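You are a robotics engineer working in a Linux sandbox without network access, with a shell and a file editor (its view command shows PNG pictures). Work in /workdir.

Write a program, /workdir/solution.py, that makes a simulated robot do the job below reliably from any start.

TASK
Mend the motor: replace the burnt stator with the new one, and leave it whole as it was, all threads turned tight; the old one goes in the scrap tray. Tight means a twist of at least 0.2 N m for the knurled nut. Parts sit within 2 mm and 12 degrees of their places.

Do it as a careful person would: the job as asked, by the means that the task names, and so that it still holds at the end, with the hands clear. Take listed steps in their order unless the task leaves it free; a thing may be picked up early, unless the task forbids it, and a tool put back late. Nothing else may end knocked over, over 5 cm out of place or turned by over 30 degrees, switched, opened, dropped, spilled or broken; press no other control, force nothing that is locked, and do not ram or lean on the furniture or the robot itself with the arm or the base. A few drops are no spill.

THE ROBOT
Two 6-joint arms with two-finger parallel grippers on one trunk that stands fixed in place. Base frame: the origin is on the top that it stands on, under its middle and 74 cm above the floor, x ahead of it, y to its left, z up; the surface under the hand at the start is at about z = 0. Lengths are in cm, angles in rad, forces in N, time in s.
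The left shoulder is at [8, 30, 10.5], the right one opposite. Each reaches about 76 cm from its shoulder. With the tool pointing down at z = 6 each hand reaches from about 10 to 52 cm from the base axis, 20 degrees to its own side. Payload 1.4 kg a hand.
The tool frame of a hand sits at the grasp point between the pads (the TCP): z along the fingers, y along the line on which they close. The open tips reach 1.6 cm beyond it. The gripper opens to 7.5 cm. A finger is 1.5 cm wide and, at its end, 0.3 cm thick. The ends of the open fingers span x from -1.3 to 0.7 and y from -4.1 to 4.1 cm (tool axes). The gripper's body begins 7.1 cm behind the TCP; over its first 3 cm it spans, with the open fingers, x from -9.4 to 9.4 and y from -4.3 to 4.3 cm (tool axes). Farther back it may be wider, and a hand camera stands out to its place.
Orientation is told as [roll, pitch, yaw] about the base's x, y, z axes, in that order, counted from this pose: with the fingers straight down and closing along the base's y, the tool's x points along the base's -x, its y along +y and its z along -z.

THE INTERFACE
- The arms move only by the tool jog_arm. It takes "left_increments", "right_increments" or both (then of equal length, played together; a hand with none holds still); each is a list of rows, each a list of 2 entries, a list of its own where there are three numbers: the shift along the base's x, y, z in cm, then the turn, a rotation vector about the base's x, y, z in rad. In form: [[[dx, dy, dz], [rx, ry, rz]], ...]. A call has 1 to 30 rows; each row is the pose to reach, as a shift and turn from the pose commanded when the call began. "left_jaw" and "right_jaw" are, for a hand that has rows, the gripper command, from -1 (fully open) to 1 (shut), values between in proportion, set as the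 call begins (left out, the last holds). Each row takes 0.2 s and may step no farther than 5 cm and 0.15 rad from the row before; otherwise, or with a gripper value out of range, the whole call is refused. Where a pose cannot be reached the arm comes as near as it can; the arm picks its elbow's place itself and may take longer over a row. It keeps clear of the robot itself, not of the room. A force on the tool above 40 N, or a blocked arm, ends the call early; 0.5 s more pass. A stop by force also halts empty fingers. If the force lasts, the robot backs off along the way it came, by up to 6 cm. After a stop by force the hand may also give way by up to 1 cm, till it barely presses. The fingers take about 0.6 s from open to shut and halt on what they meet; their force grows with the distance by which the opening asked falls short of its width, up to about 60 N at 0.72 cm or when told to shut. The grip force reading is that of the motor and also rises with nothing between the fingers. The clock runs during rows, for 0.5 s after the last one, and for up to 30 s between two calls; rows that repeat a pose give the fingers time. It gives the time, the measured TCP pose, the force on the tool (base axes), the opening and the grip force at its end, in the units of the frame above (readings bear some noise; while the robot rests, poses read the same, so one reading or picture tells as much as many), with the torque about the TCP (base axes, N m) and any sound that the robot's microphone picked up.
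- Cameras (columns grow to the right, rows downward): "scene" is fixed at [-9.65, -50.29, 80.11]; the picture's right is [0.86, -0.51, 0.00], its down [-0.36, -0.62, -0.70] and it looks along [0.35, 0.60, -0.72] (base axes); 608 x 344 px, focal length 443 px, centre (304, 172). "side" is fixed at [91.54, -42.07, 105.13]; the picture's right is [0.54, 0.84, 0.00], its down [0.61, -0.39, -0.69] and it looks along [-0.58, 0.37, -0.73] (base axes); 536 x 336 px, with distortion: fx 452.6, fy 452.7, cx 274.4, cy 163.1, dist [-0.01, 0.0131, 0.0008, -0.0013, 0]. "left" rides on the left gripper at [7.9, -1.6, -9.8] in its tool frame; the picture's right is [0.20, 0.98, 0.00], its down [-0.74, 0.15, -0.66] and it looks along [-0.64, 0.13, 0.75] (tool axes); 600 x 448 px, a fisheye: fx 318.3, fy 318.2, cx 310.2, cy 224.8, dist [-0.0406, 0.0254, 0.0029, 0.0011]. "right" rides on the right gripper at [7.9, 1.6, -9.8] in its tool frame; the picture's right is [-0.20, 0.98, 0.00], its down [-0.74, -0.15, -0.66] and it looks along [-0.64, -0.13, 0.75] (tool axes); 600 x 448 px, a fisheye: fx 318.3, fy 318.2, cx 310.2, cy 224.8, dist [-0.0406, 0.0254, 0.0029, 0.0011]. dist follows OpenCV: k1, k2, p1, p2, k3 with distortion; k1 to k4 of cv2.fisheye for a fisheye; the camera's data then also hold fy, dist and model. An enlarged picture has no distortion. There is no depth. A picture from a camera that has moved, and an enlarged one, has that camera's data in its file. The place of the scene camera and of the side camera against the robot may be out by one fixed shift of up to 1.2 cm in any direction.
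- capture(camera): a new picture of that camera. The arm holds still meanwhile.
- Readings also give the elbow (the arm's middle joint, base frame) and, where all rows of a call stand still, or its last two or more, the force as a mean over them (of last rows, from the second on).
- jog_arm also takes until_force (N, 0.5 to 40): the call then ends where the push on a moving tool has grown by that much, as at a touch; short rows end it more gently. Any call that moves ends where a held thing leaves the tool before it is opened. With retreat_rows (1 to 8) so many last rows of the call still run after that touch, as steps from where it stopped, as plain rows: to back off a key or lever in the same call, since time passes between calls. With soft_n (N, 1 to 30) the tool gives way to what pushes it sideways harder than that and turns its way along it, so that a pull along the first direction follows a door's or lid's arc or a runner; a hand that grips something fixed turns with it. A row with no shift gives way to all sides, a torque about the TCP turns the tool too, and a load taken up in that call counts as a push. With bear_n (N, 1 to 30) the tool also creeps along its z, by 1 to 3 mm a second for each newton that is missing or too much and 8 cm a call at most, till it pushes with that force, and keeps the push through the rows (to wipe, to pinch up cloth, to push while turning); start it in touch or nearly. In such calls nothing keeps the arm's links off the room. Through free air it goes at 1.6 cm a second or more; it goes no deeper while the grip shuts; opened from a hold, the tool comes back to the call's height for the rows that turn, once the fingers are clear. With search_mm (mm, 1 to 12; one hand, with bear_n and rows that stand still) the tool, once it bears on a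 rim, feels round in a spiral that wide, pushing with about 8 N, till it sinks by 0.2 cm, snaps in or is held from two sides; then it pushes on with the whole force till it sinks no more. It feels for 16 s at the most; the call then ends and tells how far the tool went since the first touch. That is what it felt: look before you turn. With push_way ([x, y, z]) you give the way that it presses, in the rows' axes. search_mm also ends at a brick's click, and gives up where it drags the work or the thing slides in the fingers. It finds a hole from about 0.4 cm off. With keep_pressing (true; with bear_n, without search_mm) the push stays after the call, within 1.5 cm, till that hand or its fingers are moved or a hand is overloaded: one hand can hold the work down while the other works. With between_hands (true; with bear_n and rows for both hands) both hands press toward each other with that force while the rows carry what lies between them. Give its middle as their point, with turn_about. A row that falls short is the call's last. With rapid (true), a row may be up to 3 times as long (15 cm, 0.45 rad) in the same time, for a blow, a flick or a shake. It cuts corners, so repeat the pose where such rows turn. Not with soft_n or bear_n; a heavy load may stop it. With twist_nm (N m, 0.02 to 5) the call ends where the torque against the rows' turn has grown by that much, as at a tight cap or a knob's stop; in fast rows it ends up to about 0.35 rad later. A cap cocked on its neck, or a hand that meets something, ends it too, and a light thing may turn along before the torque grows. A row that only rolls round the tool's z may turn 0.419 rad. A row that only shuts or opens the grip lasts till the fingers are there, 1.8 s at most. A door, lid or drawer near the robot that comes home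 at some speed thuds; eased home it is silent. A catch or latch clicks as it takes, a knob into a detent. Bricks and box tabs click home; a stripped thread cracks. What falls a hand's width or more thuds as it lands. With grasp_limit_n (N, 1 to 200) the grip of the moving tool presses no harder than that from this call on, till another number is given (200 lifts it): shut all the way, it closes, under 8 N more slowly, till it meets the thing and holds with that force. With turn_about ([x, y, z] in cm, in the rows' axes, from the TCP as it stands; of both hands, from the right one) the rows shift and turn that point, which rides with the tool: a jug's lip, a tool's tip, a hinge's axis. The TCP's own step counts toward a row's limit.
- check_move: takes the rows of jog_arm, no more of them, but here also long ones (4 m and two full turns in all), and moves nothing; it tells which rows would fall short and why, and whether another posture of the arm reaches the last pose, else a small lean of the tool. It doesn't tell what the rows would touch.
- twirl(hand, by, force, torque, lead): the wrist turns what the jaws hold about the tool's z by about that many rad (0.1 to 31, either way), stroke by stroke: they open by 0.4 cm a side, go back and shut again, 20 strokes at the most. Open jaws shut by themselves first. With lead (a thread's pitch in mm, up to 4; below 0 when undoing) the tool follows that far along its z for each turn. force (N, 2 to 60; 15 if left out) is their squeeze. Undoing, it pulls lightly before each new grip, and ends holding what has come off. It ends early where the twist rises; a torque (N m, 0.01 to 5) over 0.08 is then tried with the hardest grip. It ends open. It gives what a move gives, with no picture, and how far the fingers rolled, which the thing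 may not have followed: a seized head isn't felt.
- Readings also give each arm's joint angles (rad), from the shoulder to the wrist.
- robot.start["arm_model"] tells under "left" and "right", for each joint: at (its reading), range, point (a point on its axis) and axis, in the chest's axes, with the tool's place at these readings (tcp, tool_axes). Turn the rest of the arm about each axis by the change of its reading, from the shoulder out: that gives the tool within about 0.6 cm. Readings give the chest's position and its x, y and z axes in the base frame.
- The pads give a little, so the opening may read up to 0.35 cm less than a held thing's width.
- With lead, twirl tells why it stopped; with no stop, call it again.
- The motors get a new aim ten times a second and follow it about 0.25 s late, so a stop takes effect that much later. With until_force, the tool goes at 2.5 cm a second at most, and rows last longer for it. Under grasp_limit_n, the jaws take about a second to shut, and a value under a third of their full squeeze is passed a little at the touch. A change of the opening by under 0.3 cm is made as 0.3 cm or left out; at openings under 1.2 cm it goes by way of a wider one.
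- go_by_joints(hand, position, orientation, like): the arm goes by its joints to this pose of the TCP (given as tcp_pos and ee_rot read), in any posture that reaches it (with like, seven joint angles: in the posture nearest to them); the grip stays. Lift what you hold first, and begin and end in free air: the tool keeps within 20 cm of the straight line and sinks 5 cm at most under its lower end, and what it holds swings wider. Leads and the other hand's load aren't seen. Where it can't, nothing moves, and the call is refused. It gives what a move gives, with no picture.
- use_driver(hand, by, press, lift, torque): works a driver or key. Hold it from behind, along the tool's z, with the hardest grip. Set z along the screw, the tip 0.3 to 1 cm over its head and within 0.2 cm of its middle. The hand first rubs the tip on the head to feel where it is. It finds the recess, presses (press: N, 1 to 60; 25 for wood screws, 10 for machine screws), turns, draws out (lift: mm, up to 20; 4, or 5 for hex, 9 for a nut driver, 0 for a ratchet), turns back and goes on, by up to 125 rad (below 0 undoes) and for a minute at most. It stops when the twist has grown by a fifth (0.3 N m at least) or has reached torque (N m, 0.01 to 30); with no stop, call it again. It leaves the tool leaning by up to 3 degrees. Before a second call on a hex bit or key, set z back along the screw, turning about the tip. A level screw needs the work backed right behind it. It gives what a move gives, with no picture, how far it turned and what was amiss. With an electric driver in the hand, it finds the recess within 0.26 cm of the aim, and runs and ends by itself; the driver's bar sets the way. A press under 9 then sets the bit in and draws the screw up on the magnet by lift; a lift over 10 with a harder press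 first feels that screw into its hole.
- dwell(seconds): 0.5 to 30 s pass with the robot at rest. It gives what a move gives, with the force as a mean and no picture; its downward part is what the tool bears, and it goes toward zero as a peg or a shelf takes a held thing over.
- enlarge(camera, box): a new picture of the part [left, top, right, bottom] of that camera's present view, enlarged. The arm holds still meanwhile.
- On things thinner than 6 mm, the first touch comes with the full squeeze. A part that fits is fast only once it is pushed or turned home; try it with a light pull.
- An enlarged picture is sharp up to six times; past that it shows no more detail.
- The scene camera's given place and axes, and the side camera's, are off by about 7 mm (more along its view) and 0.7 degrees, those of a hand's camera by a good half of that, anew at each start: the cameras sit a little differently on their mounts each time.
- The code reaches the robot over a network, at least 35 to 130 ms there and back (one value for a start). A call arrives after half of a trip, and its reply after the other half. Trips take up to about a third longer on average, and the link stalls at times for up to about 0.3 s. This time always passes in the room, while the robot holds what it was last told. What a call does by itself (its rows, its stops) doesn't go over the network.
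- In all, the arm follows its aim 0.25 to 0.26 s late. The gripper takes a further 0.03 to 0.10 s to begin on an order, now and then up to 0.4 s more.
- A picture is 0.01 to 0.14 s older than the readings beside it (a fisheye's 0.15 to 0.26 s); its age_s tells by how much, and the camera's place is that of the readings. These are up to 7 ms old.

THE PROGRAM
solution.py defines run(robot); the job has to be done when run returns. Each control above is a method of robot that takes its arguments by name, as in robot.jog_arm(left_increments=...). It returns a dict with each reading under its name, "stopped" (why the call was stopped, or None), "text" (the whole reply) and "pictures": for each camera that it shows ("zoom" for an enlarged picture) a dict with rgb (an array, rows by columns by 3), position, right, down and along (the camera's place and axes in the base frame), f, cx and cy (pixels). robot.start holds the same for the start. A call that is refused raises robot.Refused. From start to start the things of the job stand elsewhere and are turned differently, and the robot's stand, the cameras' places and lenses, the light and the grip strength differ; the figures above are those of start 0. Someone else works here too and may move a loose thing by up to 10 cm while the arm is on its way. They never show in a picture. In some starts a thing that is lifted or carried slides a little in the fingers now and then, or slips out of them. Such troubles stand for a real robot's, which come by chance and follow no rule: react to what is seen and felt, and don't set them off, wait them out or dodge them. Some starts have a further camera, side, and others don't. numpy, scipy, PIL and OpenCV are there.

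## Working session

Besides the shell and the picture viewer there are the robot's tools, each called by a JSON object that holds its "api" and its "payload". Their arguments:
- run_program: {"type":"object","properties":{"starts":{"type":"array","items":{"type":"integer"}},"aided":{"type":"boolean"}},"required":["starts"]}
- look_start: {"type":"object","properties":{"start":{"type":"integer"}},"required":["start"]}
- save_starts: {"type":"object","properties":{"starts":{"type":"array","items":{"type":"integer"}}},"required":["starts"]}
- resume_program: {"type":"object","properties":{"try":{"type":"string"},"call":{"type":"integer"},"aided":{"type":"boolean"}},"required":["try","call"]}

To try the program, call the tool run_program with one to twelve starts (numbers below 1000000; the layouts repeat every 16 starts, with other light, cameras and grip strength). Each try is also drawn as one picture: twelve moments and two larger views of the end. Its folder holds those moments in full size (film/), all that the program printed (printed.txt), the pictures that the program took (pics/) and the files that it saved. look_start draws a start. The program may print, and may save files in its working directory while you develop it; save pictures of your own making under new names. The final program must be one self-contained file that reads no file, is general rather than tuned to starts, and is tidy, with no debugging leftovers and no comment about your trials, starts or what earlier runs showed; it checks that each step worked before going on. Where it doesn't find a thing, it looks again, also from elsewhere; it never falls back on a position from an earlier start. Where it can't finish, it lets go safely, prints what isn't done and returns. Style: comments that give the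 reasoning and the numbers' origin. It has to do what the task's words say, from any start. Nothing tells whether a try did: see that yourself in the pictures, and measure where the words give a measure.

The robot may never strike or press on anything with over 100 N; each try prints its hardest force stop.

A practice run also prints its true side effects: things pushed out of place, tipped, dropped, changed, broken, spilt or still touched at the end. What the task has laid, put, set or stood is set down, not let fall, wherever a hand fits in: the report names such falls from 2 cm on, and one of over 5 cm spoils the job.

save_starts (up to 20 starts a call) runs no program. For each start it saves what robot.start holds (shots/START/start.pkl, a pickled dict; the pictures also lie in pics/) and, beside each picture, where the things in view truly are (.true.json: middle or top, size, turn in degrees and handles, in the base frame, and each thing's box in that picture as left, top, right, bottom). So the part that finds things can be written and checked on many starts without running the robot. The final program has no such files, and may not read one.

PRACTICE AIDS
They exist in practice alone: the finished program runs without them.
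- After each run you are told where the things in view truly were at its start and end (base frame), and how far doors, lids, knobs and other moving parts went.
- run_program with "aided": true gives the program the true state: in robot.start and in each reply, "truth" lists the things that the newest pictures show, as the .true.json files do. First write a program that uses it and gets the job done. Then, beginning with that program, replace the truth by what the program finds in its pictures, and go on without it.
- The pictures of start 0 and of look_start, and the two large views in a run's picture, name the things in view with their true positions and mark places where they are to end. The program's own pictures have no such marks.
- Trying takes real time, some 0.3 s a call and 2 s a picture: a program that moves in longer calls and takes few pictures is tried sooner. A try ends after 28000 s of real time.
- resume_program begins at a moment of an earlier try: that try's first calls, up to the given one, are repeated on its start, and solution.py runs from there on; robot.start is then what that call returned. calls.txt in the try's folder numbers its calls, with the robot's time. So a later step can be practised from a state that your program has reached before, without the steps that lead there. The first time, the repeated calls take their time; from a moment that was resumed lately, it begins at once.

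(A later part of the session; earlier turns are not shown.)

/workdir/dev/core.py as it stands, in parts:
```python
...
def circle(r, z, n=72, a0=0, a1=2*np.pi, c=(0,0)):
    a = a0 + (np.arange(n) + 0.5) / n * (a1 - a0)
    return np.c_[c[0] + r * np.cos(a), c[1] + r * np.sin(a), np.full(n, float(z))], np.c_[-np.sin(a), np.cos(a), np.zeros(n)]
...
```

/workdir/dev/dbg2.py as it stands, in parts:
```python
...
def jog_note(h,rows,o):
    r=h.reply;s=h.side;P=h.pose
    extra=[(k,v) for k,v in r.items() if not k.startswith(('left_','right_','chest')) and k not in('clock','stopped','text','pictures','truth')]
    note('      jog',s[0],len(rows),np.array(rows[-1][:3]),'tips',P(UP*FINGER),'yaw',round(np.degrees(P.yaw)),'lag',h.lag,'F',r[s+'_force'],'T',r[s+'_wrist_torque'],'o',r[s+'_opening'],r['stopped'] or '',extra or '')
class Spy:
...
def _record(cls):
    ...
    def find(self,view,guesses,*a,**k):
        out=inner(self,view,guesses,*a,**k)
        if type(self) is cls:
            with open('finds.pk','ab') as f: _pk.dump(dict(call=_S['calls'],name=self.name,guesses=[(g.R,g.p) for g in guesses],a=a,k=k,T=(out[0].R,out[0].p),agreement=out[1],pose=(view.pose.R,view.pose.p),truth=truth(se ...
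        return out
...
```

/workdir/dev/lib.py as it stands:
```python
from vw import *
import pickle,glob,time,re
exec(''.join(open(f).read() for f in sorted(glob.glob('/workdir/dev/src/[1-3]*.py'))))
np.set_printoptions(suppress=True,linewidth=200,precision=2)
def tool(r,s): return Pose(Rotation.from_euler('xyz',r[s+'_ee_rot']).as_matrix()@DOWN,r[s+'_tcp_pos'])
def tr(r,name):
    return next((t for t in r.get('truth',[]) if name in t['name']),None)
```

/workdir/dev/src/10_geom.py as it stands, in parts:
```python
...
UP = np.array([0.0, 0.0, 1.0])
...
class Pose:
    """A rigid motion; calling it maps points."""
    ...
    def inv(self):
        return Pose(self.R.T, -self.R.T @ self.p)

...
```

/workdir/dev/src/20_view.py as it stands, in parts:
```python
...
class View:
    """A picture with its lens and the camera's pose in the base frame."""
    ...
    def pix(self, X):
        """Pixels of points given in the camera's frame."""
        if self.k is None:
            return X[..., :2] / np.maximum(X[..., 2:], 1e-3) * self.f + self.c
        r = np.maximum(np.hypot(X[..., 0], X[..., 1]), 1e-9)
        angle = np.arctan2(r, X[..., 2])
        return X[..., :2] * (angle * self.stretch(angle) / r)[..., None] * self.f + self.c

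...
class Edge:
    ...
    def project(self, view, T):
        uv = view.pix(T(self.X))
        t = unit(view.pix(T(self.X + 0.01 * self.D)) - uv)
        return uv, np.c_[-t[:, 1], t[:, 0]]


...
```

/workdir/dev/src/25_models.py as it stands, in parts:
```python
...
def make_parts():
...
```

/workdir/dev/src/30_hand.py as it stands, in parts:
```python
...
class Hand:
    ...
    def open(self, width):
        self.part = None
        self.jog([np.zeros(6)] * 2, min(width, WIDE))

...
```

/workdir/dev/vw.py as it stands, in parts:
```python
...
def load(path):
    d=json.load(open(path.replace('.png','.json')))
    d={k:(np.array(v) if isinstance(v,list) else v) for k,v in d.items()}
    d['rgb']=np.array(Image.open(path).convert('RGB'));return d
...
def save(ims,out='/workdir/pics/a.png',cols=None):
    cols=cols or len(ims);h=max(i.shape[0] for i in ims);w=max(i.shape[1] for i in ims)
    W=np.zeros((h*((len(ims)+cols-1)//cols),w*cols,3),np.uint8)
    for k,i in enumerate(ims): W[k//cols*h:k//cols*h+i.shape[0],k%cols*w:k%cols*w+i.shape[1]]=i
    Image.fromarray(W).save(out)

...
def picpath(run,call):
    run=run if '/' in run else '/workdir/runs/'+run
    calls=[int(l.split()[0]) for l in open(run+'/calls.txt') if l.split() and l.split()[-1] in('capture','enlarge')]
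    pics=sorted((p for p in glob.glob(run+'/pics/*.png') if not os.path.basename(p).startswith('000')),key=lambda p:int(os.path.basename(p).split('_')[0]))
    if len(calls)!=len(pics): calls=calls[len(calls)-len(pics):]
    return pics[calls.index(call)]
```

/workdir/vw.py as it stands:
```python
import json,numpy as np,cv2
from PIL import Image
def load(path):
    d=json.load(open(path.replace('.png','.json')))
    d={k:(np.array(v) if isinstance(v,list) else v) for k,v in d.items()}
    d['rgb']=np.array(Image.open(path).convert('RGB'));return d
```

{"api": "run_program", "payload": {"starts": [2,5,9,7], "aided": true}}

```text
start 2: the program ran to its end; ended at 342 s after 246 calls; force stops 0; side effects: none; picture: runs/012_start2/film.png
truly, at the start (base frame, cm): new stator middle [37.8, 5.7, 1.1], turned -178.0 degrees; brass spacer middle [36.0, 18.0, 7.0], turned -90.0 degrees; purple rotor bell middle [36.0, 18.0, 6.1], turned -90.0 degrees; red collar middle [36.0, 18.0, 8.7], turned -90.0 degrees; knurled nut middle [36.0, 18.0, 9.8], turned -90.0 degrees; burnt stator middle [36.0, 18.0, 5.4], turned -90.0 degrees; mend scrap top [35.7, -16.4, 0.4], turned -79.0 degrees; leaflet middle [57.1, 33.0, 13.3], turned -93.0 degrees; scrap tray middle [35.7, -16.4, 1.1], turned -79.0 degrees
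truly, at the end (base frame, cm): new stator middle [37.8, 5.7, 1.1], turned -178.0 degrees; purple rotor bell middle [36.0, 18.0, 6.2], turned -90.0 degrees; red collar middle [36.0, 18.0, 8.8], turned -90.0 degrees; knurled nut middle [33.6, 32.0, 0.7], turned -85.0 degrees; burnt stator middle [36.0, 18.0, 5.4], turned -90.0 degrees; mend scrap top [35.7, -16.4, 0.4], turned -79.0 degrees; scrap tray middle [35.7, -16.4, 1.1], turned -79.0 degrees; leaflet middle [57.1, 33.0, 13.3], turned -93.0 degrees
Stopped: the collar is not to be found. Not done: take off the collar; take off the bell; take off the spacer; find the key; take off the burnt stator; put the burnt stator in the tray; put on the new stator; put on the spacer; put on the bell; put on the collar; start the nut; tighten the nut.

start 5: the program ran to its end; ended at 959 s after 859 calls; force stops 0; side effects: none; picture: runs/012_start5/film.png
truly, at the start (base frame, cm): new stator middle [37.3, 4.8, 1.1], turned 90.0 degrees; brass spacer middle [36.0, 18.0, 7.0], turned -90.0 degrees; purple rotor bell middle [36.0, 18.0, 6.1], turned -90.0 degrees; red collar middle [36.0, 18.0, 8.7], turned -90.0 degrees; knurled nut middle [36.0, 18.0, 9.8], turned -90.0 degrees; burnt stator middle [36.0, 18.0, 5.4], turned -90.0 degrees; mend scrap top [37.9, -10.3, 0.4], turned -8.0 degrees; leaflet middle [56.2, 24.2, 13.3], turned -91.0 degrees; scrap tray middle [37.9, -10.3, 1.1], turned -8.0 degrees
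truly, at the end (base frame, cm): new stator middle [36.0, 18.0, 5.4], turned -90.0 degrees; brass spacer middle [36.0, 18.0, 7.0], turned 134.0 degrees; purple rotor bell middle [36.0, 18.0, 6.1], turned -83.0 degrees; red collar middle [36.0, 18.0, 8.7], turned -93.0 degrees; knurled nut middle [36.0, 18.0, 9.8], turned 82.0 degrees; burnt stator middle [37.7, -10.9, 1.5], turned -120.0 degrees; mend scrap top [37.9, -10.3, 0.4], turned -8.0 degrees; leaflet middle [56.2, 24.2, 13.3], turned -91.0 degrees; scrap tray middle [37.9, -10.3, 1.1], turned -8.0 degrees

start 9: the program ran to its end; ended at 606 s after 525 calls; force stops 0; side effects: none; picture: runs/012_start9/film.png
truly, at the start (base frame, cm): new stator middle [20.8, 5.6, 1.1], turned -82.0 degrees; brass spacer middle [31.0, 13.0, 7.0], turned -90.0 degrees; purple rotor bell middle [31.0, 13.0, 6.1], turned -90.0 degrees; red collar middle [31.0, 13.0, 8.7], turned -90.0 degrees; knurled nut middle [31.0, 13.0, 9.8], turned -90.0 degrees; burnt stator middle [31.0, 13.0, 5.4], turned -90.0 degrees; mend scrap top [30.6, -9.0, 0.4], turned -125.0 degrees; leaflet middle [55.6, 20.4, 13.3], turned -89.0 degrees; scrap tray middle [30.6, -9.0, 1.1], turned -125.0 degrees
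truly, at the end (base frame, cm): new stator middle [31.0, 13.0, 5.4], turned -90.0 degrees; brass spacer middle [17.7, 7.8, 0.5], turned 148.0 degrees; purple rotor bell middle [29.5, 42.1, 2.2], turned -37.0 degrees; red collar middle [33.8, 34.3, 0.5], turned -56.0 degrees; knurled nut middle [34.0, 26.2, 0.7], turned -90.0 degrees; burnt stator middle [30.8, -9.2, 1.5], turned 150.0 degrees; mend scrap top [30.6, -9.0, 0.4], turned -125.0 degrees; scrap tray middle [30.6, -9.0, 1.1], turned -125.0 degrees; leaflet middle [55.6, 20.4, 13.3], turned -89.0 degrees
Stopped: no good hold on the spacer. Not done: put on the spacer; put on the bell; put on the collar; start the nut; tighten the nut.

start 7: the program ran to its end; ended at 601 s after 534 calls; force stops 0; side effects: none; picture: runs/012_start7/film.png
truly, at the start (base frame, cm): new stator middle [28.0, -3.6, 1.1], turned 121.0 degrees; purple rotor bell middle [36.0, 8.0, 6.1], turned -90.0 degrees; red collar middle [36.0, 8.0, 8.7], turned -90.0 degrees; knurled nut middle [36.0, 8.0, 9.8], turned -90.0 degrees; burnt stator middle [36.0, 8.0, 5.4], turned -90.0 degrees; mend scrap top [37.9, -26.4, 0.4], turned -70.0 degrees; scrap tray middle [37.9, -26.4, 1.1], turned -70.0 degrees; leaflet middle [54.0, 21.8, 13.3], turned -89.0 degrees
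truly, at the end (base frame, cm): new stator middle [36.0, 8.0, 5.4], turned -90.0 degrees; brass spacer middle [26.9, 12.8, 0.5], turned -120.0 degrees; purple rotor bell middle [34.1, 32.2, 2.2], turned -58.0 degrees; red collar middle [26.2, 18.2, 0.5], turned -90.0 degrees; knurled nut middle [33.5, 22.5, 0.7], turned -93.0 degrees; burnt stator middle [38.2, -26.2, 1.5], turned 179.0 degrees; mend scrap top [37.9, -26.4, 0.4], turned -70.0 degrees; scrap tray middle [37.9, -26.4, 1.1], turned -70.0 degrees; leaflet middle [54.0, 21.8, 13.3], turned -89.0 degrees
Stopped: no good hold on the spacer. Not done: put on the spacer; put on the bell; put on the collar; start the nut; tighten the nut.
```

```bash
cd /workdir; grep -v "      jog" runs/012_start5/log.txt | cut -c1-150 | sed -n '/take off the spacer/,$p' | grep -v -E "sight|inspect|SAVED" | sed 's/  */ /g' | head -150
```

```text
[251 341s] STEP take off the spacer
[251 341s] PICK spacer left (5, 0.17) [35.98 17.71 6.5 ]
[256 346s] look spacer 0.88 [35.97 17.68 6.58] [178.29 0.18] | true [36.0, 18.0] z6.50 y-90.0 t0
[259 348s] look spacer 0.91 [35.97 17.67 6.58] [175.58 0.41] | true [36.0, 18.0] z6.50 y-90.0 t0
[267 357s] SET spacer left [38. 38. 0.]
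[278 367s] down -0.00 0.50
[282 370s] look spacer 0.83 [37.98 38.07 0.11] [-150.04 0.94] | true [37.8, 38.0] z0.00 y-56.0 t0
[282 370s] STEP find the key
[286 375s] look burnt stator 0.93 [36.01 17.74 4.36] [-179.8 0.26] | true [36.0, 18.0] z4.30 y-90.0 t0
[286 375s] STEP take off the burnt stator
[286 375s] PICK burnt stator left (5, 0.17) [36.01 17.74 4.36]
[289 376s] look burnt stator 0.91 [36. 17.7 4.36] [-179.69 0.13] | true [36.0, 18.0] z4.30 y-90.0 t0
[292 379s] look burnt stator 0.90 [36.02 17.72 4.31] [-179.46 0.09] | true [36.0, 18.0] z4.30 y-90.0 t0
[296 386s] SLIPPED burnt stator slipped out of the fingers
[300 389s] look burnt stator 0.92 [35.97 17.72 4.27] [-179.64 0.06] | true [36.0, 18.0] z4.30 y-90.0 t0
[300 389s] PICK burnt stator left (5, 0.17) [35.97 17.72 4.27]
[303 390s] look burnt stator 0.89 [35.97 17.66 4.36] [-179.6 0.15] | true [36.0, 18.0] z4.30 y-90.0 t0
[306 392s] look burnt stator 0.88 [36.01 17.67 4.34] [-179.52 0.21] | true [36.0, 18.0] z4.30 y-90.0 t0
[315 403s] SET burnt stator left [18. 0. 0.]
[325 414s] down 0.35 0.52
[329 417s] look burnt stator 0.85 [18. -0.08 0.43] [150.25 0.94] | true [18.5, 0.6] z0.00 y-120.0 t0
[329 417s] STEP put the burnt stator in the tray
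[329 417s] PICK burnt stator right (9, 0.17) [18. -0.08 0.43]
[334 431s] look burnt stator 0.73 [18.68 0.69 -0.04] [150.27 0.05] | true [18.5, 0.6] z0.00 y-120.0 t0
[337 434s] look burnt stator 0.88 [18.72 0.35 0.02] [149.85 0.71] | true [18.5, 0.6] z0.00 y-120.0 t0
[349 449s] tray 0.42465514 [ 37.4 -11. 0. ] | true [37.9, -10.3] z1.10 y-8.0 t0
[351 451s] tray 0.640999 [ 38.2 -10.6 0. ] | true [37.9, -10.3] z1.10 y-8.0 t0
[353 453s] tray 0.8769721 [ 37.6 -10.8 0. ] | true [37.9, -10.3] z1.10 y-8.0 t0
[353 453s] SET burnt stator right [ 37.6 -10.8 0.4]
[366 466s] down -0.14 0.56
[370 469s] look burnt stator 0.90 [ 37.62 -10.87 0.33] [150.19 0.4 ] | true [37.7, -10.9] z0.40 y-120.0 t0
[371 469s] IN TRAY 0.64
[371 469s] STEP put on the new stator
[371 469s] PICK new stator left (11, 0.17) [37.85 4.95 -0.28]
[376 481s] look new stator 0.82 [37.15 4.23 0.08] [-0.59 0.19] | true [37.3, 4.8] z0.00 y90.0 t0
[381 486s] look new stator 0.83 [37.08 4.2 0.17] [-0.41 0.48] | true [37.3, 4.8] z0.00 y90.0 t0
[388 496s] SLIPPED new stator slipped out of the fingers
[390 498s] SEEK new stator
[392 498s] look new stator 0.83 [36.78 4.51 0.09] [1.32 0.48] | true [36.8, 4.9] z0.00 y91.0 t0
[392 498s] PICK new stator left (8, 0.17) [36.78 4.51 0.09]
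[395 503s] look new stator 0.86 [36.52 4.82 0.12] [1.45 0.4 ] | true [36.8, 4.9] z0.00 y91.0 t0
[401 508s] look new stator 0.80 [36.66 4.72 0.09] [1.9 0.47] | true [36.8, 4.9] z0.00 y91.0 t0
[410 520s] PUT ON new stator
[413 526s] aim 10.30 [-0.38 -0.59 11.6 ] [-0.44 -2.05 1.06]
[416 527s] aim 10.30 [-0.26 0.07 10.77] [ 0.13 -0.77 -0.61]
[419 528s] aim 10.30 [ 0.08 0.14 10.51] [ 0.2 -0.02 -0.73]
[422 529s] aim 10.30 [ 0.13 0.28 10.45] [-0.01 0.17 -0.58]
[425 530s] aim 10.30 [ 0.09 0.04 10.4 ] [-0.16 -0.03 -0.03]
[428 531s] aim 10.30 [ 0.03 0.13 10.27] [-0.1 -0.41 0.23]
[431 532s] aim 10.30 [-0.09 0.13 10.09] [0.02 0.04 0.36]
[434 533s] aim 10.30 [-0.14 0.03 10.11] [-0. -0.2 0.31]
[437 534s] aim 10.30 [-0.05 -0.09 10.55] [-0.08 0.22 -0.05]
[440 535s] aim 10.30 [-0.03 -0.09 10.54] [ 0.03 0.26 -0.07]
[443 536s] aim 10.30 [-0.01 -0.08 10.55] [ 0.08 0.24 -0.03]
[446 537s] aim 10.30 [ 0.15 -0.14 10.52] [0.29 0.79 0.06]
[449 538s] aim 10.30 [ 0.07 -0.12 10.31] [-0.02 0.1 -0.04]
[452 540s] aim 10.30 [ 0.06 -0.1 10.27] [-0.03 0.07 -0.05]
[455 542s] gate 10.00 9.29 -0.00
[457 542s] aim 6.75 [-0.14 0.07 9.28] [-0.29 -0.46 -0.14]
[460 543s] aim 6.75 [0.03 0.09 8.16] [ 0.27 -0.26 0.26]
[463 545s] aim 6.75 [0.03 0.12 7.08] [ 0.21 -0.06 -0. ]
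[466 546s] aim 6.75 [-0.07 0.1 6.87] [-0.08 -0. 0.06]
[469 547s] aim 6.75 [0.07 0.05 6.84] [ 0.06 0.23 -0.33]
[472 548s] aim 6.75 [ 0.02 -0.08 6.74] [ 0.08 -0.12 -0.17]
[475 550s] gate 6.45 5.81 0.15
[483 555s] seat 0.04 0.98
[488 559s] look new stator 0.88 [36.02 17.71 4.25] [179.98 0.25] | true [36.0, 18.0] z4.30 y-91.0 t0
[488 559s] SEATED? new stator [ 0.03 0. -0.05] -0.22
[488 559s] STEP put on the spacer
[488 559s] PICK spacer left (5, 0.17) [37.98 38.07 0.11]
[491 565s] look spacer 0.59 [37.22 37.75 0.75] [-150.12 0.1 ] | true [37.8, 38.0] z0.00 y-56.0 t0
[491 565s] SEEK spacer
[493 565s] look spacer 0.93 [37.61 37.83 -0.17] [13.96 0.79] | true [37.8, 38.0] z0.00 y-56.0 t0
[493 565s] PICK spacer left (3, 0.17) [37.61 37.83 -0.17]
[495 569s] look spacer 0.89 [37.81 38.31 -0.03] [14.04 0.58] | true [37.8, 38.0] z0.00 y-56.0 t0
[498 572s] look spacer 0.00 [37.81 38.31 -0.03] [14.04 0. ] | true [42.9, 32.1] z0.00 y-42.0 t0
[498 572s] SEEK spacer
[505 580s] look spacer 0.89 [42.59 31.81 -0.22] [-3.05 0.79] | true [42.9, 32.1] z0.00 y-42.0 t0
[505 580s] PICK spacer left (3, 0.17) [42.59 31.81 -0.22]
[507 583s] look spacer 0.50 [43.04 31.91 0.4 ] [-3.55 1.44] | true [42.9, 32.1] z0.00 y-42.0 t0
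[507 583s] SEEK spacer
[509 583s] look spacer 0.82 [42.99 32.15 -0.13] [4.12 0.3 ] | true [42.9, 32.1] z0.00 y-42.0 t0
[509 583s] PICK spacer left (3, 0.17) [42.99 32.15 -0.13]
[511 585s] look spacer 0.90 [42.95 32.4 -0.07] [4.11 0.46] | true [42.9, 32.1] z0.00 y-42.0 t0
[514 588s] look spacer 0.61 [42.99 32.2 -0.16] [3.79 0.67] | true [42.9, 32.1] z0.00 y-42.0 t0
[523 600s] PUT ON spacer
[526 606s] aim 10.30 [ 1. -0.01 12.62] [-0.76 0.31 -0.73]
[529 607s] aim 10.30 [-0.42 0.11 11.34] [-0.51 -0.09 0.33]
[532 608s] aim 10.30 [-0.04 -0.23 11.12] [0.44 0.78 0.27]
[535 609s] aim 10.30 [-0.05 -0.15 10.74] [0.33 0.18 0.31]
[538 610s] aim 10.30 [-0.03 0.03 10.51] [0.25 0.24 0.14]
[541 612s] aim 10.30 [-0.13 0.09 10.11] [-0.01 -0.2 0.15]
[544 613s] aim 10.30 [-0.13 0.06 10.1 ] [ 0.06 -0.19 0.11]
[547 614s] aim 10.30 [ 0.19 -0.07 10.34] [ 0.13 -0.02 0.14]
[550 615s] aim 10.30 [ 0.18 -0.07 10.36] [ 0.08 -0.05 0.12]
[553 616s] aim 10.30 [0.01 0.06 9.96] [-0.31 -0.35 -0.29]
[555 618s] gate 10.00 9.42 0.16
[566 625s] seat 0.05 0.84
[571 628s] look spacer 0.85 [35.93 17.72 6.4 ] [-177.56 0.2 ] | true [36.0, 18.0] z6.50 y134.0 t0
[571 628s] SEATED? spacer [-0.05 0.02 -0.1 ] 2.24
[571 628s] STEP put on the bell
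[571 628s] PICK bell left (5, 0.17) [24.15 15.98 0.25]
[574 634s] look bell 0.94 [24.26 15.54 0.07] [-149.86 1.21] | true [24.1, 16.3] z0.05 y-55.0 t0
[577 637s] look bell 0.93 [24.22 15.63 0.05] [-149.57 1.23] | true [24.1, 16.3] z0.05 y-55.0 t0
[586 648s] PUT ON bell
[589 651s] aim 10.30 [-0.29 0.01 11.29] [-0.16 0.09 -0.15]
[592 652s] aim 10.30 [-0.01 -0.02 10.93] [-0.3 -0.38 0.26]
[595 653s] aim 10.30 [ 0.17 -0.05 10.57] [-0.18 0.13 0.23]
[598 654s] aim 10.30 [ 0.08 -0.03 10.26] [-0.43 -0.26 0.19]
[601 655s] aim 10.30 [ 0.04 0.05 10.09] [ 0.12 -0.49 -0.18]
[603 657s] gate 10.00 9.44 -0.00
[605 657s] aim 6.90 [0.01 0.14 9.42] [ 0.04 -0.83 -0.29]
[608 658s] aim 6.90 [0.15 0.11 7.94] [ 0.43 -0.36 -0.24]
[611 659s] aim 6.90 [-0.01 0.07 7.43] [ 0.1 -0.06 0.02]
[614 660s] aim 6.90 [ 0.01 -0.08 7.2 ] [0.21 0.2 0.24]
[617 662s] aim 6.90 [-0.16 -0.06 6.84] [-0.06 0.28 0. ]
[620 663s] aim 6.90 [-0.15 -0.02 6.82] [-0.03 0.25 -0.06]
[623 664s] aim 6.90 [ 0. -0.09 7.26] [ 0.04 0.33 -0.04]
[626 665s] aim 6.90 [ 0.05 -0.1 7.25] [-0.09 0.36 -0. ]
[629 666s] aim 6.90 [0.1 0.01 7.01] [ 0.13 0.04 -0.06]
[633 669s] gate 6.60 6.04 0.29
[642 675s] seat 0.06 0.90
[647 679s] look bell 0.86 [35.99 17.73 4.11] [178.43 0.14] | true [36.0, 18.0] z4.05 y-83.0 t0
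[647 679s] SEATED? bell [0.01 0.02 0.11] -1.77
[647 679s] STEP put on the collar
[647 679s] PICK collar left (5, 0.17) [31.94 40.06 0.23]
[651 684s] look collar 0.97 [32.04 40.16 0.06] [-119.77 0.85] | true [31.8, 39.8] z0.05 y-32.0 t0
[654 687s] look collar 0.84 [32.03 39.98 0.03] [-119.78 0.89] | true [31.8, 39.8] z0.05 y-32.0 t0
[662 698s] PUT ON collar
[665 701s] aim 10.30 [ 0.04 0.18 12.55] [ 0.5 0.49 -1.13]
[668 702s] aim 10.30 [ 0.16 0.02 11.67] [0.13 0.31 0.29]
[671 703s] aim 10.30 [ 0.08 0.09 10.81] [ 0.12 -0.08 0.41]
[674 704s] aim 10.30 [-0.06 0.01 10.45] [-0.13 -0.34 0.36]
[678 708s] gate 10.00 9.28 0.06
[684 711s] seat 0.02 0.74
[689 715s] look collar 0.81 [35.98 17.66 8.34] [-179.93 0.35] | true [36.0, 18.0] z8.35 y-92.0 t0
[689 715s] SEATED? collar [-0. -0.04 0.04] -0.13
[689 715s] STEP start the nut
[689 715s] PICK nut left (0, 0.17) [33.79 31.97 0.01]
[692 718s] look nut 0.97 [33.65 32.25 -0.23] [1.16 0.61] | true [33.4, 32.1] z0.05 y-85.0 t0
[695 721s] look nut 0.88 [33.56 32.31 -0.06] [-2.3 0.74] | true [33.4, 32.1] z0.05 y-85.0 t0
[704 733s] START NUT
[708 738s] aim 10.30 [-0.22 -0.09 12.25] [-0.22 -0.8 0.06]
[711 740s] aim 10.30 [ 0.16 -0.13 11.15] [ 0.25 -0.88 -0.08]
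[714 741s] aim 10.30 [ 0. -0.05 10.21] [ 0.3 -1. 0.38]
[717 742s] aim 10.30 [ 0.05 -0.07 10.29] [-0.01 0.16 -0.27]
[720 743s] aim 10.30 [-0.01 -0.05 10.31] [ 0.12 0.19 -1.02]
[726 746s] rests [36.09 17.8 9.84] 0.55
[729 748s] turned [36.09 17.76 9.85]
[732 751s] turned [36.08 17.66 9.84]
```

```bash
cd /workdir; sed -n '/START NUT/,$p' runs/012_start5/log.txt | grep -v -E "sight|inspect|SAVED" | sed 's/  */ /g' | cut -c1-175 > /tmp/n.txt; sed -n 12,48p /tmp/n.txt; echo ...; grep -E "TWIST" /tmp/n.txt; echo ...; tail -22 /tmp/n.txt
```

```text
[720 743s] aim 10.30 [-0.01 -0.05 10.31] [ 0.12 0.19 -1.02]
[721 744s] jog l 1 [-0. -0. -0.24] tips [36.04 17.75 10.28] yaw 71 lag [-0.27 -0.02 -0.35] F [3.1, -0.1, 1.8] T [-0.01, 0.07, 0.02] o 2.62 [("left joints allow a turn about th
[722 745s] jog l 1 [-0. -0. -0.24] tips [36.2 17.97 10.15] yaw 71 lag [-0.42 -0.23 -0.46] F [4.8, -1.4, 1.6] T [0.14, 0.25, 0.02] o 2.62 [("left joints allow a turn about the 
[723 745s] jog l 1 [-0. -0. -0.24] tips [36.21 17.99 10.13] yaw 71 lag [-0.43 -0.25 -0.68] F [5.0, -1.7, 3.8] T [0.16, 0.3, 0.05] o 2.62 [("left joints allow a turn about the 
[724 746s] jog l 1 [-0. -0. -0.24] tips [36.2 17.96 10.11] yaw 71 lag [-0.41 -0.22 -0.9 ] F [3.2, -0.1, 3.6] T [0.15, 0.29, 0.01] o 2.62 [("left joints allow a turn about the 
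[726 746s] rests [36.09 17.8 9.84] 0.55
[727 748s] jog l 7 [-0.04 -0.03 -0.02] tips [36.28 17.73 10.1 ] yaw 25 lag [-0.33 -0.16 -0.9 ] F [1.3, -0.8, 2.7] T [0.01, 0.06, 0.12] o 2.62 [("left joints allow a turn about
[729 748s] turned [36.09 17.76 9.85]
[730 751s] jog l 7 [ 0.02 0.02 -0.02] tips [36.08 17.62 10.12] yaw -21 lag [-0.12 -0.18 -0.89] F [0.0, 2.1, 0.2] T [-0.14, 0.08, 0.08] o 2.58 [("left joints allow a turn about
[732 751s] turned [36.08 17.66 9.84]
[733 753s] jog l 7 [ 0.02 0.03 -0.02] tips [35.9 17.52 10.07] yaw -67 lag [ 0.03 -0.26 -0.83] F [0.6, 1.2, 2.4] T [0.0, 0.2, 0.11] o 2.58 [("left joints allow a turn about the
[735 753s] turned [36.07 17.59 9.84]
[736 755s] jog l 7 [ 0.01 -0.02 -0.02] tips [35.78 17.66 10.04] yaw -114 lag [ 0.04 -0.5 -0.8 ] F [1.2, 1.4, 2.0] T [0.0, 0.32, 0.06] o 2.58 [("left joints allow a turn about 
[738 755s] turned [35.93 17.6 9.81]
[739 757s] jog l 2 [0. 0. 0.55] tips [35.69 17.56 10.07] yaw -114 lag [ 0.05 -0.49 -0.26] F [-3.3, 2.2, -3.3] T [-0.11, -0.11, 0.07] o 2.58 [("left joints allow a turn about t
[740 758s] jog l 3 [0. 0. 0.8] tips [35.64 17.61 10.14] yaw -114 lag [ 0.09 -0.53 0.46] F [-5.2, 3.6, -9.4] T [-0.15, -0.22, 0.12] o 2.58 [("left joints allow a turn about the
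[740 758s] pull 0.08
[741 759s] jog l 3 [-0. -0. -0.8] tips [35.72 17.54 10.1 ] yaw -114 lag [ 0.01 -0.47 -0.3 ] F [-1.4, 2.8, -1.3] T [-0.21, -0.14, 0.02] o 2.58 [("left joints allow a turn about
[742 760s] jog l 2 [0. 0. 0.] tips [35.81 17.5 10.11] yaw -114 lag [-0.07 -0.43 -0.3 ] F [-1.4, 1.4, -0.5] T [0.03, 0.02, -0.02] o 4.79 [("left joints allow a turn about the t
[742 760s] STEP tighten the nut
[743 766s] jog l 25 [-0.03 -0.36 0.01] tips [35.92 17.29 10.39] yaw 70 lag [-0.01 -0.01 -0.59] F [-2.8, 1.1, -2.1] T [-0.08, 0.01, -0.05] o 4.79 [("left joints allow a turn ab
[745 766s] look nut 0.95 [35.85 17.74 9.85] [-120.31 0.38] | true [36.0, 18.0] z9.85 y157.0 t0
[746 767s] jog l 1 [ 0.57 0.55 -0.25] tips [36.23 17.61 10.05] yaw 71 lag [-0.13 0.08 -0.55] F [-0.6, -1.0, -0.6] T [0.0, 0.01, -0.01] o 4.79 [("left joints allow a turn about
[747 768s] jog l 1 [-0.26 0.09 0.05] tips [35.98 17.72 9.93] yaw 71 lag [-0.13 0.05 -0.38] F [5.7, -2.7, 1.2] T [0.0, 0.04, -0.01] o 4.79 [("left joints allow a turn about the
[748 768s] jog l 1 [-0.01 -0.02 0.17] tips [35.93 17.75 9.92] yaw 71 lag [-0.09 0. -0.2 ] F [0.9, -0.8, -0.1] T [-0.1, -0.01, -0.02] o 4.79 [("left joints allow a turn about t
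[749 769s] jog l 1 [ 0.04 -0.05 0.18] tips [36.05 17.66 10.21] yaw 71 lag [-0.14 0.04 -0.31] F [0.5, 0.4, -0.7] T [-0.06, 0.01, -0.03] o 4.79 [("left joints allow a turn about
[750 771s] jog l 2 [0. 0. 0.] tips [36.03 17.7 10.23] yaw 71 lag [-0.13 0. -0.33] F [2.4, 0.5, 0.1] T [-0.02, 0.05, -0.01] o 2.62 [("left joints allow a turn about the tool's 
[751 776s] jog l 25 [ 0.12 0.51 -0.06] tips [35.45 17.78 10.13] yaw -115 lag [ 0.32 -0.07 -0.29] F [-6.2, 1.8, -0.8] T [0.0, -0.39, 0.04] o 2.62 [("left joints allow a turn ab
[752 777s] TWIST None 0.04 9.85
[753 778s] jog l 2 [0. 0. 0.] tips [35.48 17.78 10.14] yaw -115 lag [ 0.29 -0.07 -0.3 ] F [-3.1, 0.1, -1.6] T [-0.03, -0.01, 0.0] o 4.79 [("left joints allow a turn about the 
[754 784s] jog l 25 [ 0.25 -0.58 0. ] tips [36.49 17.62 10.4 ] yaw 70 lag [-0.24 0. -0.56] F [3.2, -2.1, 1.7] T [0.08, 0.02, -0.05] o 4.79 [("left joints allow a turn about th
[756 784s] look nut 0.94 [35.91 17.73 9.81] [62.66 0.06] | true [36.0, 18.0] z9.75 y-27.0 t0
[757 785s] jog l 1 [-0.42 0.07 -0.33] tips [36.08 17.88 9.71] yaw 71 lag [-0.28 -0.11 -0.19] F [6.4, -1.6, 1.9] T [-0.04, 0.07, -0.06] o 4.79 [("left joints allow a turn about
[758 786s] jog l 1 [-0.12 -0.18 0.35] tips [36.02 17.7 10.08] yaw 71 lag [-0.3 -0.11 -0.21] F [5.6, -1.6, 2.1] T [0.03, 0.0, -0.01] o 4.79 [("left joints allow a turn about th
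[759 788s] jog l 2 [0. 0. 0.] tips [35.96 17.68 10.1 ] yaw 71 lag [-0.24 -0.08 -0.23] F [2.9, -1.4, 1.7] T [-0.04, 0.13, -0.04] o 2.62 [("left joints allow a turn about the to
[760 793s] jog l 25 [ 0.27 0.56 -0.06] tips [35.41 17.81 9.98] yaw -115 lag [ 0.32 -0.16 -0.18] F [-0.3, 0.0, -0.1] T [0.05, 0.04, 0.06] o 2.62 [("left joints allow a turn abo
[761 794s] TWIST None 0.08 9.81
...
[752 777s] TWIST None 0.04 9.85
[761 794s] TWIST None 0.08 9.81
[771 812s] TWIST None 0.05 9.72
[781 829s] TWIST None 0.09 9.68
[792 847s] TWIST None 0.08 9.59
[803 866s] TWIST None 0.12 9.54
[812 883s] TWIST None 0.03 9.48
[823 901s] TWIST None 0.04 9.44
[834 920s] TWIST None 0.07 9.38
[844 937s] TWIST None 0.09 9.32
[855 951s] TWIST stopped in row 4 (left hand): the torque grew by the amount asked; the commanded pose is now the measured one -0.02 9.26
...
[836 926s] jog l 24 [ 0.03 -0.56 0. ] tips [36.4 17.44 9.51] yaw 69 lag [-0.11 0.09 -0.59] F [-0.5, 0.3, -0.8] T [-0.02, 0.01, -0.02] o 4.83 [("left joints allow a turn about 
[838 926s] look nut 0.83 [36.02 17.68 9.32] [64.53 0.75] | true [36.0, 18.0] z9.25 y-69.0 t0
[839 927s] jog l 1 [-0.33 0.34 0.02] tips [36.09 17.77 9.31] yaw 71 lag [-0.1 0.11 -0.34] F [3.7, -2.4, 1.8] T [-0.03, 0.01, -0.04] o 4.83 [("left joints allow a turn about th
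[840 928s] jog l 1 [-0.13 -0.06 0.26] tips [36.05 17.81 9.57] yaw 71 lag [-0.17 0. -0.34] F [4.7, -1.8, 1.8] T [0.02, 0.01, 0.0] o 4.83 [("left joints allow a turn about the t
[841 929s] jog l 1 [-0.07 -0.1 0. ] tips [36.02 17.78 9.57] yaw 71 lag [-0.21 -0.07 -0.34] F [1.1, 0.7, 0.7] T [-0.04, 0.0, -0.09] o 4.83 [("left joints allow a turn about the
[842 930s] jog l 2 [0. 0. 0.] tips [36.11 17.73 9.69] yaw 71 lag [-0.29 -0.02 -0.46] F [2.8, -1.1, -0.3] T [-0.08, 0.03, -0.02] o 2.62 [("left joints allow a turn about the to
[843 936s] jog l 25 [-0.04 0.47 -0.06] tips [35.54 17.79 9.54] yaw -114 lag [ 0.01 -0.14 -0.37] F [-3.4, 1.1, 0.8] T [0.09, 0.35, 0.18] o 2.62 [("left joints allow a turn abou
[844 937s] TWIST None 0.09 9.32
[845 938s] jog l 2 [0. 0. 0.] tips [35.56 17.74 9.56] yaw -115 lag [-0.01 -0.09 -0.39] F [-0.5, 0.5, -1.1] T [-0.07, -0.04, 0.07] o 4.83 [("left joints allow a turn about the 
[846 944s] jog l 24 [ 0.2 -0.56 0.01] tips [36.01 17.43 9.58] yaw 70 lag [-0.05 0.17 -0.41] F [5.1, -2.0, 1.6] T [-0.08, 0.04, -0.09] o 4.83 [("left joints allow a turn about 
[848 944s] look nut 0.90 [36.03 17.69 9.26] [79.23 0.54] | true [36.0, 18.0] z9.15 y104.0 t0
[849 945s] jog l 1 [ 0.08 0.29 -0.06] tips [36.1 17.82 9.52] yaw 71 lag [-0.11 0.08 -0.43] F [2.3, -0.7, -0.8] T [-0.04, 0.01, -0.08] o 4.83 [("left joints allow a turn about 
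[850 946s] jog l 1 [-0.12 -0.12 -0.01] tips [36. 17.87 9.53] yaw 71 lag [-0.12 -0.09 -0.45] F [3.5, -2.1, 1.4] T [0.0, 0.04, -0.05] o 4.83 [("left joints allow a turn about th
[851 946s] jog l 1 [-0.01 -0.17 -0.02] tips [35.91 17.83 9.52] yaw 71 lag [-0.04 -0.21 -0.46] F [-2.7, 1.3, -2.0] T [-0.04, 0.0, 0.01] o 4.83 [("left joints allow a turn about
[852 947s] jog l 1 [ 0.08 -0.12 -0.01] tips [35.88 17.76 9.52] yaw 71 lag [ 0.07 -0.26 -0.48] F [-1.7, 1.7, -1.6] T [-0.02, 0.03, -0.06] o 4.83 [("left joints allow a turn abo
[853 949s] jog l 2 [0. 0. 0.] tips [36.08 17.77 9.59] yaw 71 lag [-0.12 -0.28 -0.55] F [-1.1, 0.3, -0.2] T [-0.1, -0.15, -0.01] o 2.58 [("left joints allow a turn about the to
[854 950s] jog l 25 [ 0.03 0.38 -0.06] tips [36.06 17.62 9.6 ] yaw 50 lag [-0.12 -0.28 -0.55] F [0.1, -0.2, 0.2] T [0.19, 0.16, -0.09] o 2.58 stopped in row 4 (left hand): the
[855 951s] TWIST stopped in row 4 (left hand): the torque grew by the amount asked; the commanded pose is now the measured one -0.02 9.26
[856 952s] jog l 2 [0. 0. 0.] tips [36.07 17.64 9.6 ] yaw 50 lag [-0.13 -0.3 -0.55] F [0.0, 0.4, -0.4] T [-0.05, 0.01, 0.0] o 4.79 [("left joints allow a turn about the tool's
[857 954s] jog l 2 [0. 0. 0.] tips [36.07 17.65 9.6 ] yaw 50 lag [-0.13 -0.31 -0.55] F [0.3, -0.5, -0.6] T [-0.03, -0.03, 0.01] o 5.10 [("left joints allow a turn about the to
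[858 954s] jog l 2 [ 0. -0. 2.8] tips [36.02 17.63 12.11] yaw 50 lag [-0.08 -0.29 -0.26] F [-1.8, 1.4, -2.2] T [-0.01, -0.04, -0.02] o 5.10 [("left joints allow a turn about t
[859 959s] jog l 19 [-13.46 26.71 3.3 ] tips [22.9 44.38 15.66] yaw 41 lag [-0.15 -0.48 -0.52] F [4.3, 2.3, 2.8] T [0.03, 0.07, 0.1] o 5.10 [("left joints allow a turn about t
```

```bash
cd /workdir; cat > dev/lg.sh <<'EOF'
#!/bin/bash
# lg.sh run 'from-pattern' nlines [exclude]
sed -n "/$2/,\$p" /workdir/runs/$1/log.txt | grep -v -E "${4:-      jog|SAVED}" | sed 's/  */ /g; s/\[("left joints.*//; s/\[ /[/g' | cut -c1-${5:-170} | head -${3:-30}
EOF
chmod +x dev/lg.sh; dev/lg.sh 012_start2 "take off the collar" 8; echo; dev/lg.sh 012_start9 "put on the spacer" 30; echo; dev/lg.sh 012_start7 "put on the spacer" 22; grep -h -o "\[(.*" runs/012_start5/log.txt | sed 's/[-0-9.]\+/N/g' | sort | uniq -c | sort -rn | cut -c1-400 | head
```

```text
[184 283s] STEP take off the collar
[184 283s] PICK collar left (5, 0.17) [36.4 18.57 8.3 ]
[188 289s] sight 0.95 [-0.05 0.19 -0.01] [0.25 0.16 -0.27]
[189 289s] look collar 0.88 [36.4 18.57 8.31] [-179.21 0.26] | true [36.0, 18.0] z8.35 y-90.0 t0
[191 290s] look collar 0.58 [36.38 18.59 8.27] [177.77 0.57] | true [36.0, 18.0] z8.35 y-90.0 t0
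[191 290s] SEEK collar
[197 294s] look collar 0.26 [40.37 -11.63 -0.32] [-49.48 0.1 ] | true [36.0, 18.0] z8.35 y-90.0 t0
[202 298s] look collar 0.24 [42.23 -10.52 0.05] [-48.28 0.19] | true [36.0, 18.0] z8.35 y-90.0 t0

[443 522s] STEP put on the spacer
[443 522s] PICK spacer left (4, 0.17) [27.43 30.01 0.21]
[446 527s] look spacer 0.56 [27.4 30.72 0.75] [-161.1 0.11] | true [27.5, 30.2] z0.00 y-52.0 t0
[446 527s] SEEK spacer
[448 527s] look spacer 0.60 [27.54 30.57 0.44] [2.76 0.95] | true [27.5, 30.2] z0.00 y-52.0 t0
[449 527s] look spacer 0.00 [25.8 38.2 -0. ] [22.49 0. ] | true [27.5, 30.2] z0.00 y-52.0 t0
[450 527s] look spacer 0.55 [34.43 9.36 0.7 ] [-35.18 0.23] | true [27.5, 30.2] z0.00 y-52.0 t0
[454 531s] look spacer 0.91 [27.68 30.29 -0.16] [1.43 0.77] | true [27.5, 30.2] z0.00 y-52.0 t0
[454 531s] PICK spacer left (2, 0.17) [27.68 30.29 -0.16]
[456 534s] look spacer 0.87 [27.7 30.15 -0.13] [1.68 0.4 ] | true [27.5, 30.2] z0.00 y-52.0 t0
[458 536s] look spacer 0.91 [27.61 29.69 0.31] [10.82 0.49] | true [27.5, 30.2] z0.00 y-52.0 t0
[463 545s] inspect spacer 0.87 [-0.41 0.08 0.44] [0.32 -0.14 0.08] [27.62 30.07 11.64] | true [27.4, 30.3] z11.70 y-51.0 t1
[463 545s] SET spacer left [18. 8. 0.]
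[466 550s] inspect spacer 0.87 [-0.01 0. 0.02] [-0.08 -0.15 0.01] [18.14 8.16 11.89] | true [17.7, 7.8] z11.70 y149.0 t1
[474 558s] down 0.16 0.62
[478 561s] look spacer 0.80 [18.06 8.04 0.33] [-151.01 0.54] | true [17.7, 7.8] z0.00 y148.0 t0
[478 561s] PICK spacer left (4, 0.17) [18.06 8.04 0.33]
[481 566s] look spacer 0.55 [17.87 8.18 0.86] [-149.67 0.54] | true [17.7, 7.8] z0.00 y148.0 t0
[481 566s] SEEK spacer
[483 566s] look spacer 0.87 [18.15 8.07 0.28] [-63.69 0.46] | true [17.7, 7.8] z0.00 y148.0 t0
[483 566s] PICK spacer left (3, 0.17) [18.15 8.07 0.28]
[485 569s] look spacer 0.90 [18. 7.94 0.32] [-60. 0.76] | true [17.7, 7.8] z0.00 y148.0 t0
[488 572s] look spacer 0.48 [17.8 7.75 0.34] [-61.3 0.77] | true [17.7, 7.8] z0.00 y148.0 t0
[488 572s] SEEK spacer
[492 575s] look spacer 0.88 [17.89 7.9 0.33] [-64.01 0.77] | true [17.7, 7.8] z0.00 y148.0 t0
[492 575s] PICK spacer left (3, 0.17) [17.89 7.9 0.33]
[494 576s] look spacer 0.91 [17.82 7.85 0.5 ] [-68.84 0.72] | true [17.7, 7.8] z0.00 y148.0 t0
[497 579s] look spacer 0.49 [17.86 7.82 0.32] [-69.92 0.99] | true [17.7, 7.8] z0.00 y148.0 t0
[497 579s] SEEK spacer
[501 582s] look spacer 0.90 [17.86 7.91 0.29] [-64.73 0.81] | true [17.7, 7.8] z0.00 y148.0 t0

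[459 533s] STEP put on the spacer
[459 533s] PICK spacer left (2, 0.17) [21.95 7.88 0.04]
[462 536s] look spacer 0.58 [21.6 7.73 0.81] [-52.98 0.5 ] | true [22.2, 8.3] z0.00 y-122.0 t0
[462 536s] SEEK spacer
[464 536s] look spacer 0.61 [21.86 7.82 0.33] [-54.23 1.56] | true [22.2, 8.3] z0.00 y-122.0 t0
[464 536s] PICK spacer left (2, 0.17) [21.86 7.82 0.33]
[466 538s] look spacer 0.61 [21.87 7.91 0.22] [-54.12 1.5 ] | true [22.2, 8.3] z0.00 y-122.0 t0
[469 541s] look spacer 0.00 [21.87 7.91 0.22] [-54.12 0. ] | true [26.9, 12.8] z0.00 y-120.0 t0
[469 541s] SEEK spacer
[473 544s] look spacer 0.82 [26.12 12.04 0.94] [-28.75 0.27] | true [26.9, 12.8] z0.00 y-120.0 t0
[473 544s] PICK spacer left (2, 0.17) [26.12 12.04 0.94]
[475 546s] look spacer 0.74 [26.36 12.47 0.98] [-39.9 0.36] | true [26.9, 12.8] z0.00 y-120.0 t0
[478 549s] look spacer 0.50 [26.24 12.14 0.58] [-51.31 0.5 ] | true [26.9, 12.8] z0.00 y-120.0 t0
[478 549s] SEEK spacer
[482 552s] look spacer 0.61 [26.66 12.44 0.43] [-40.07 1.58] | true [26.9, 12.8] z0.00 y-120.0 t0
[482 552s] PICK spacer left (2, 0.17) [26.66 12.44 0.43]
[484 554s] look spacer 0.61 [26.7 12.38 0.22] [-39.89 1.44] | true [26.9, 12.8] z0.00 y-120.0 t0
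[487 557s] look spacer 0.51 [26.49 12.35 0.29] [-37.18 1.65] | true [26.9, 12.8] z0.00 y-120.0 t0
[487 557s] SEEK spacer
[491 560s] look spacer 0.70 [26.78 12.5 0.05] [-40.49 0.5 ] | true [26.9, 12.8] z0.00 y-120.0 t0
[491 560s] PICK spacer left (2, 0.17) [26.78 12.5 0.05]
[493 561s] look spacer 0.58 [26.74 12.43 0.16] [-40.06 1.64] | true [26.9, 12.8] z0.00 y-120.0 t0
    522 [("left joints allow a turn about the tool's z of", [N, N])]
     41 [("right joints allow a turn about the tool's z of", [N, N])]
      2 [("left joints allow a turn about the tool's z of", [N, N]), ('stopped in row N (left hand)', 'the held thing left the tool; the commanded pose is now the measured one')]
      1 [("left joints allow a turn about the tool's z of", [N, N]), ('stopped in row N (left hand)', 'the torque grew by the amount asked; the commanded pose is now the measured one')]
```

```bash
cd /workdir; sed -i "s/if not k.startswith(('left_','right_','chest'))/if not k.startswith(('left','right','chest','stopped'))/" dev/dbg2.py
cat >> dev/lib.py <<'EOF'

def note(*a): pass
PARTS={p.name:p for p in make_parts()}
def finds(run):
    out=[]
    with open(f'/workdir/runs/{run}/finds.pk','rb') as f:
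        while True:
            try: d=pickle.load(f)
            except EOFError: break
            d['run']=run;d['guesses']=[Pose(*g) for g in d['guesses']];d['T']=Pose(*d['T']);d['pose']=Pose(*d['pose']);out.append(d)
    return out
def view_of(d):
    v=View(load(picpath(d['run'],d['call'])));v.pose=d['pose'];return v
def overlay(d,T=None,size=420,v=None):
    v=v or view_of(d);p=PARTS[d['name']];T=T or d['T']
    o=(p.keyed_outline if hasattr(p,'keyed_outline') else p.outline)
    uv=np.vstack([e.project(v,T)[0] for e in o(T.inv.p)]);c=v.pix(T(UP*p.height/2));h=max(np.abs(uv-c).max()*1.35,40);S=size/(2*h)
    M=np.array([[S,0,-S*(c[0]-h)],[0,S,-S*(c[1]-h)]]);im=cv2.warpAffine(v.rgb.astype(np.uint8),M,(size,size),flags=cv2.INTER_CUBIC)
    for u in uv@M[:,:2].T+M[:,2]: cv2.circle(im,tuple(int(x*16) for x in u),14,(0,255,255),-1,cv2.LINE_AA,4)
    cv2.putText(im,f"{d['run'][4:]}:{d['call']} {d['agreement']:.2f}",(3,12),0,0.4,(255,255,0));return im
EOF
cat > dev/ov.py <<'EOF'
"""ov.py cols size run:calls ...   (refit with R=1)"""
from lib import *
ims=[]
for a in sys.argv[3:]:
    r,cs=a.split(':');F=finds(r)
    for c in map(int,cs.split(',')):
        d=[d for d in F if d['call']==c][-1]
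        if os.environ.get('R'): d['T'],d['agreement']=PARTS[d['name']].find(view_of(d),d['guesses'],*d['a'],**d['k'])
        ims.append(overlay(d,size=int(sys.argv[2])))
save(ims,cols=int(sys.argv[1]))
EOF
cd dev; python3 ov.py 4 330 012_start2:191 012_start9:446,448,456,458,488 012_start7:462,464,475,478,487 012_start5:514
```

```text
(no output)
```

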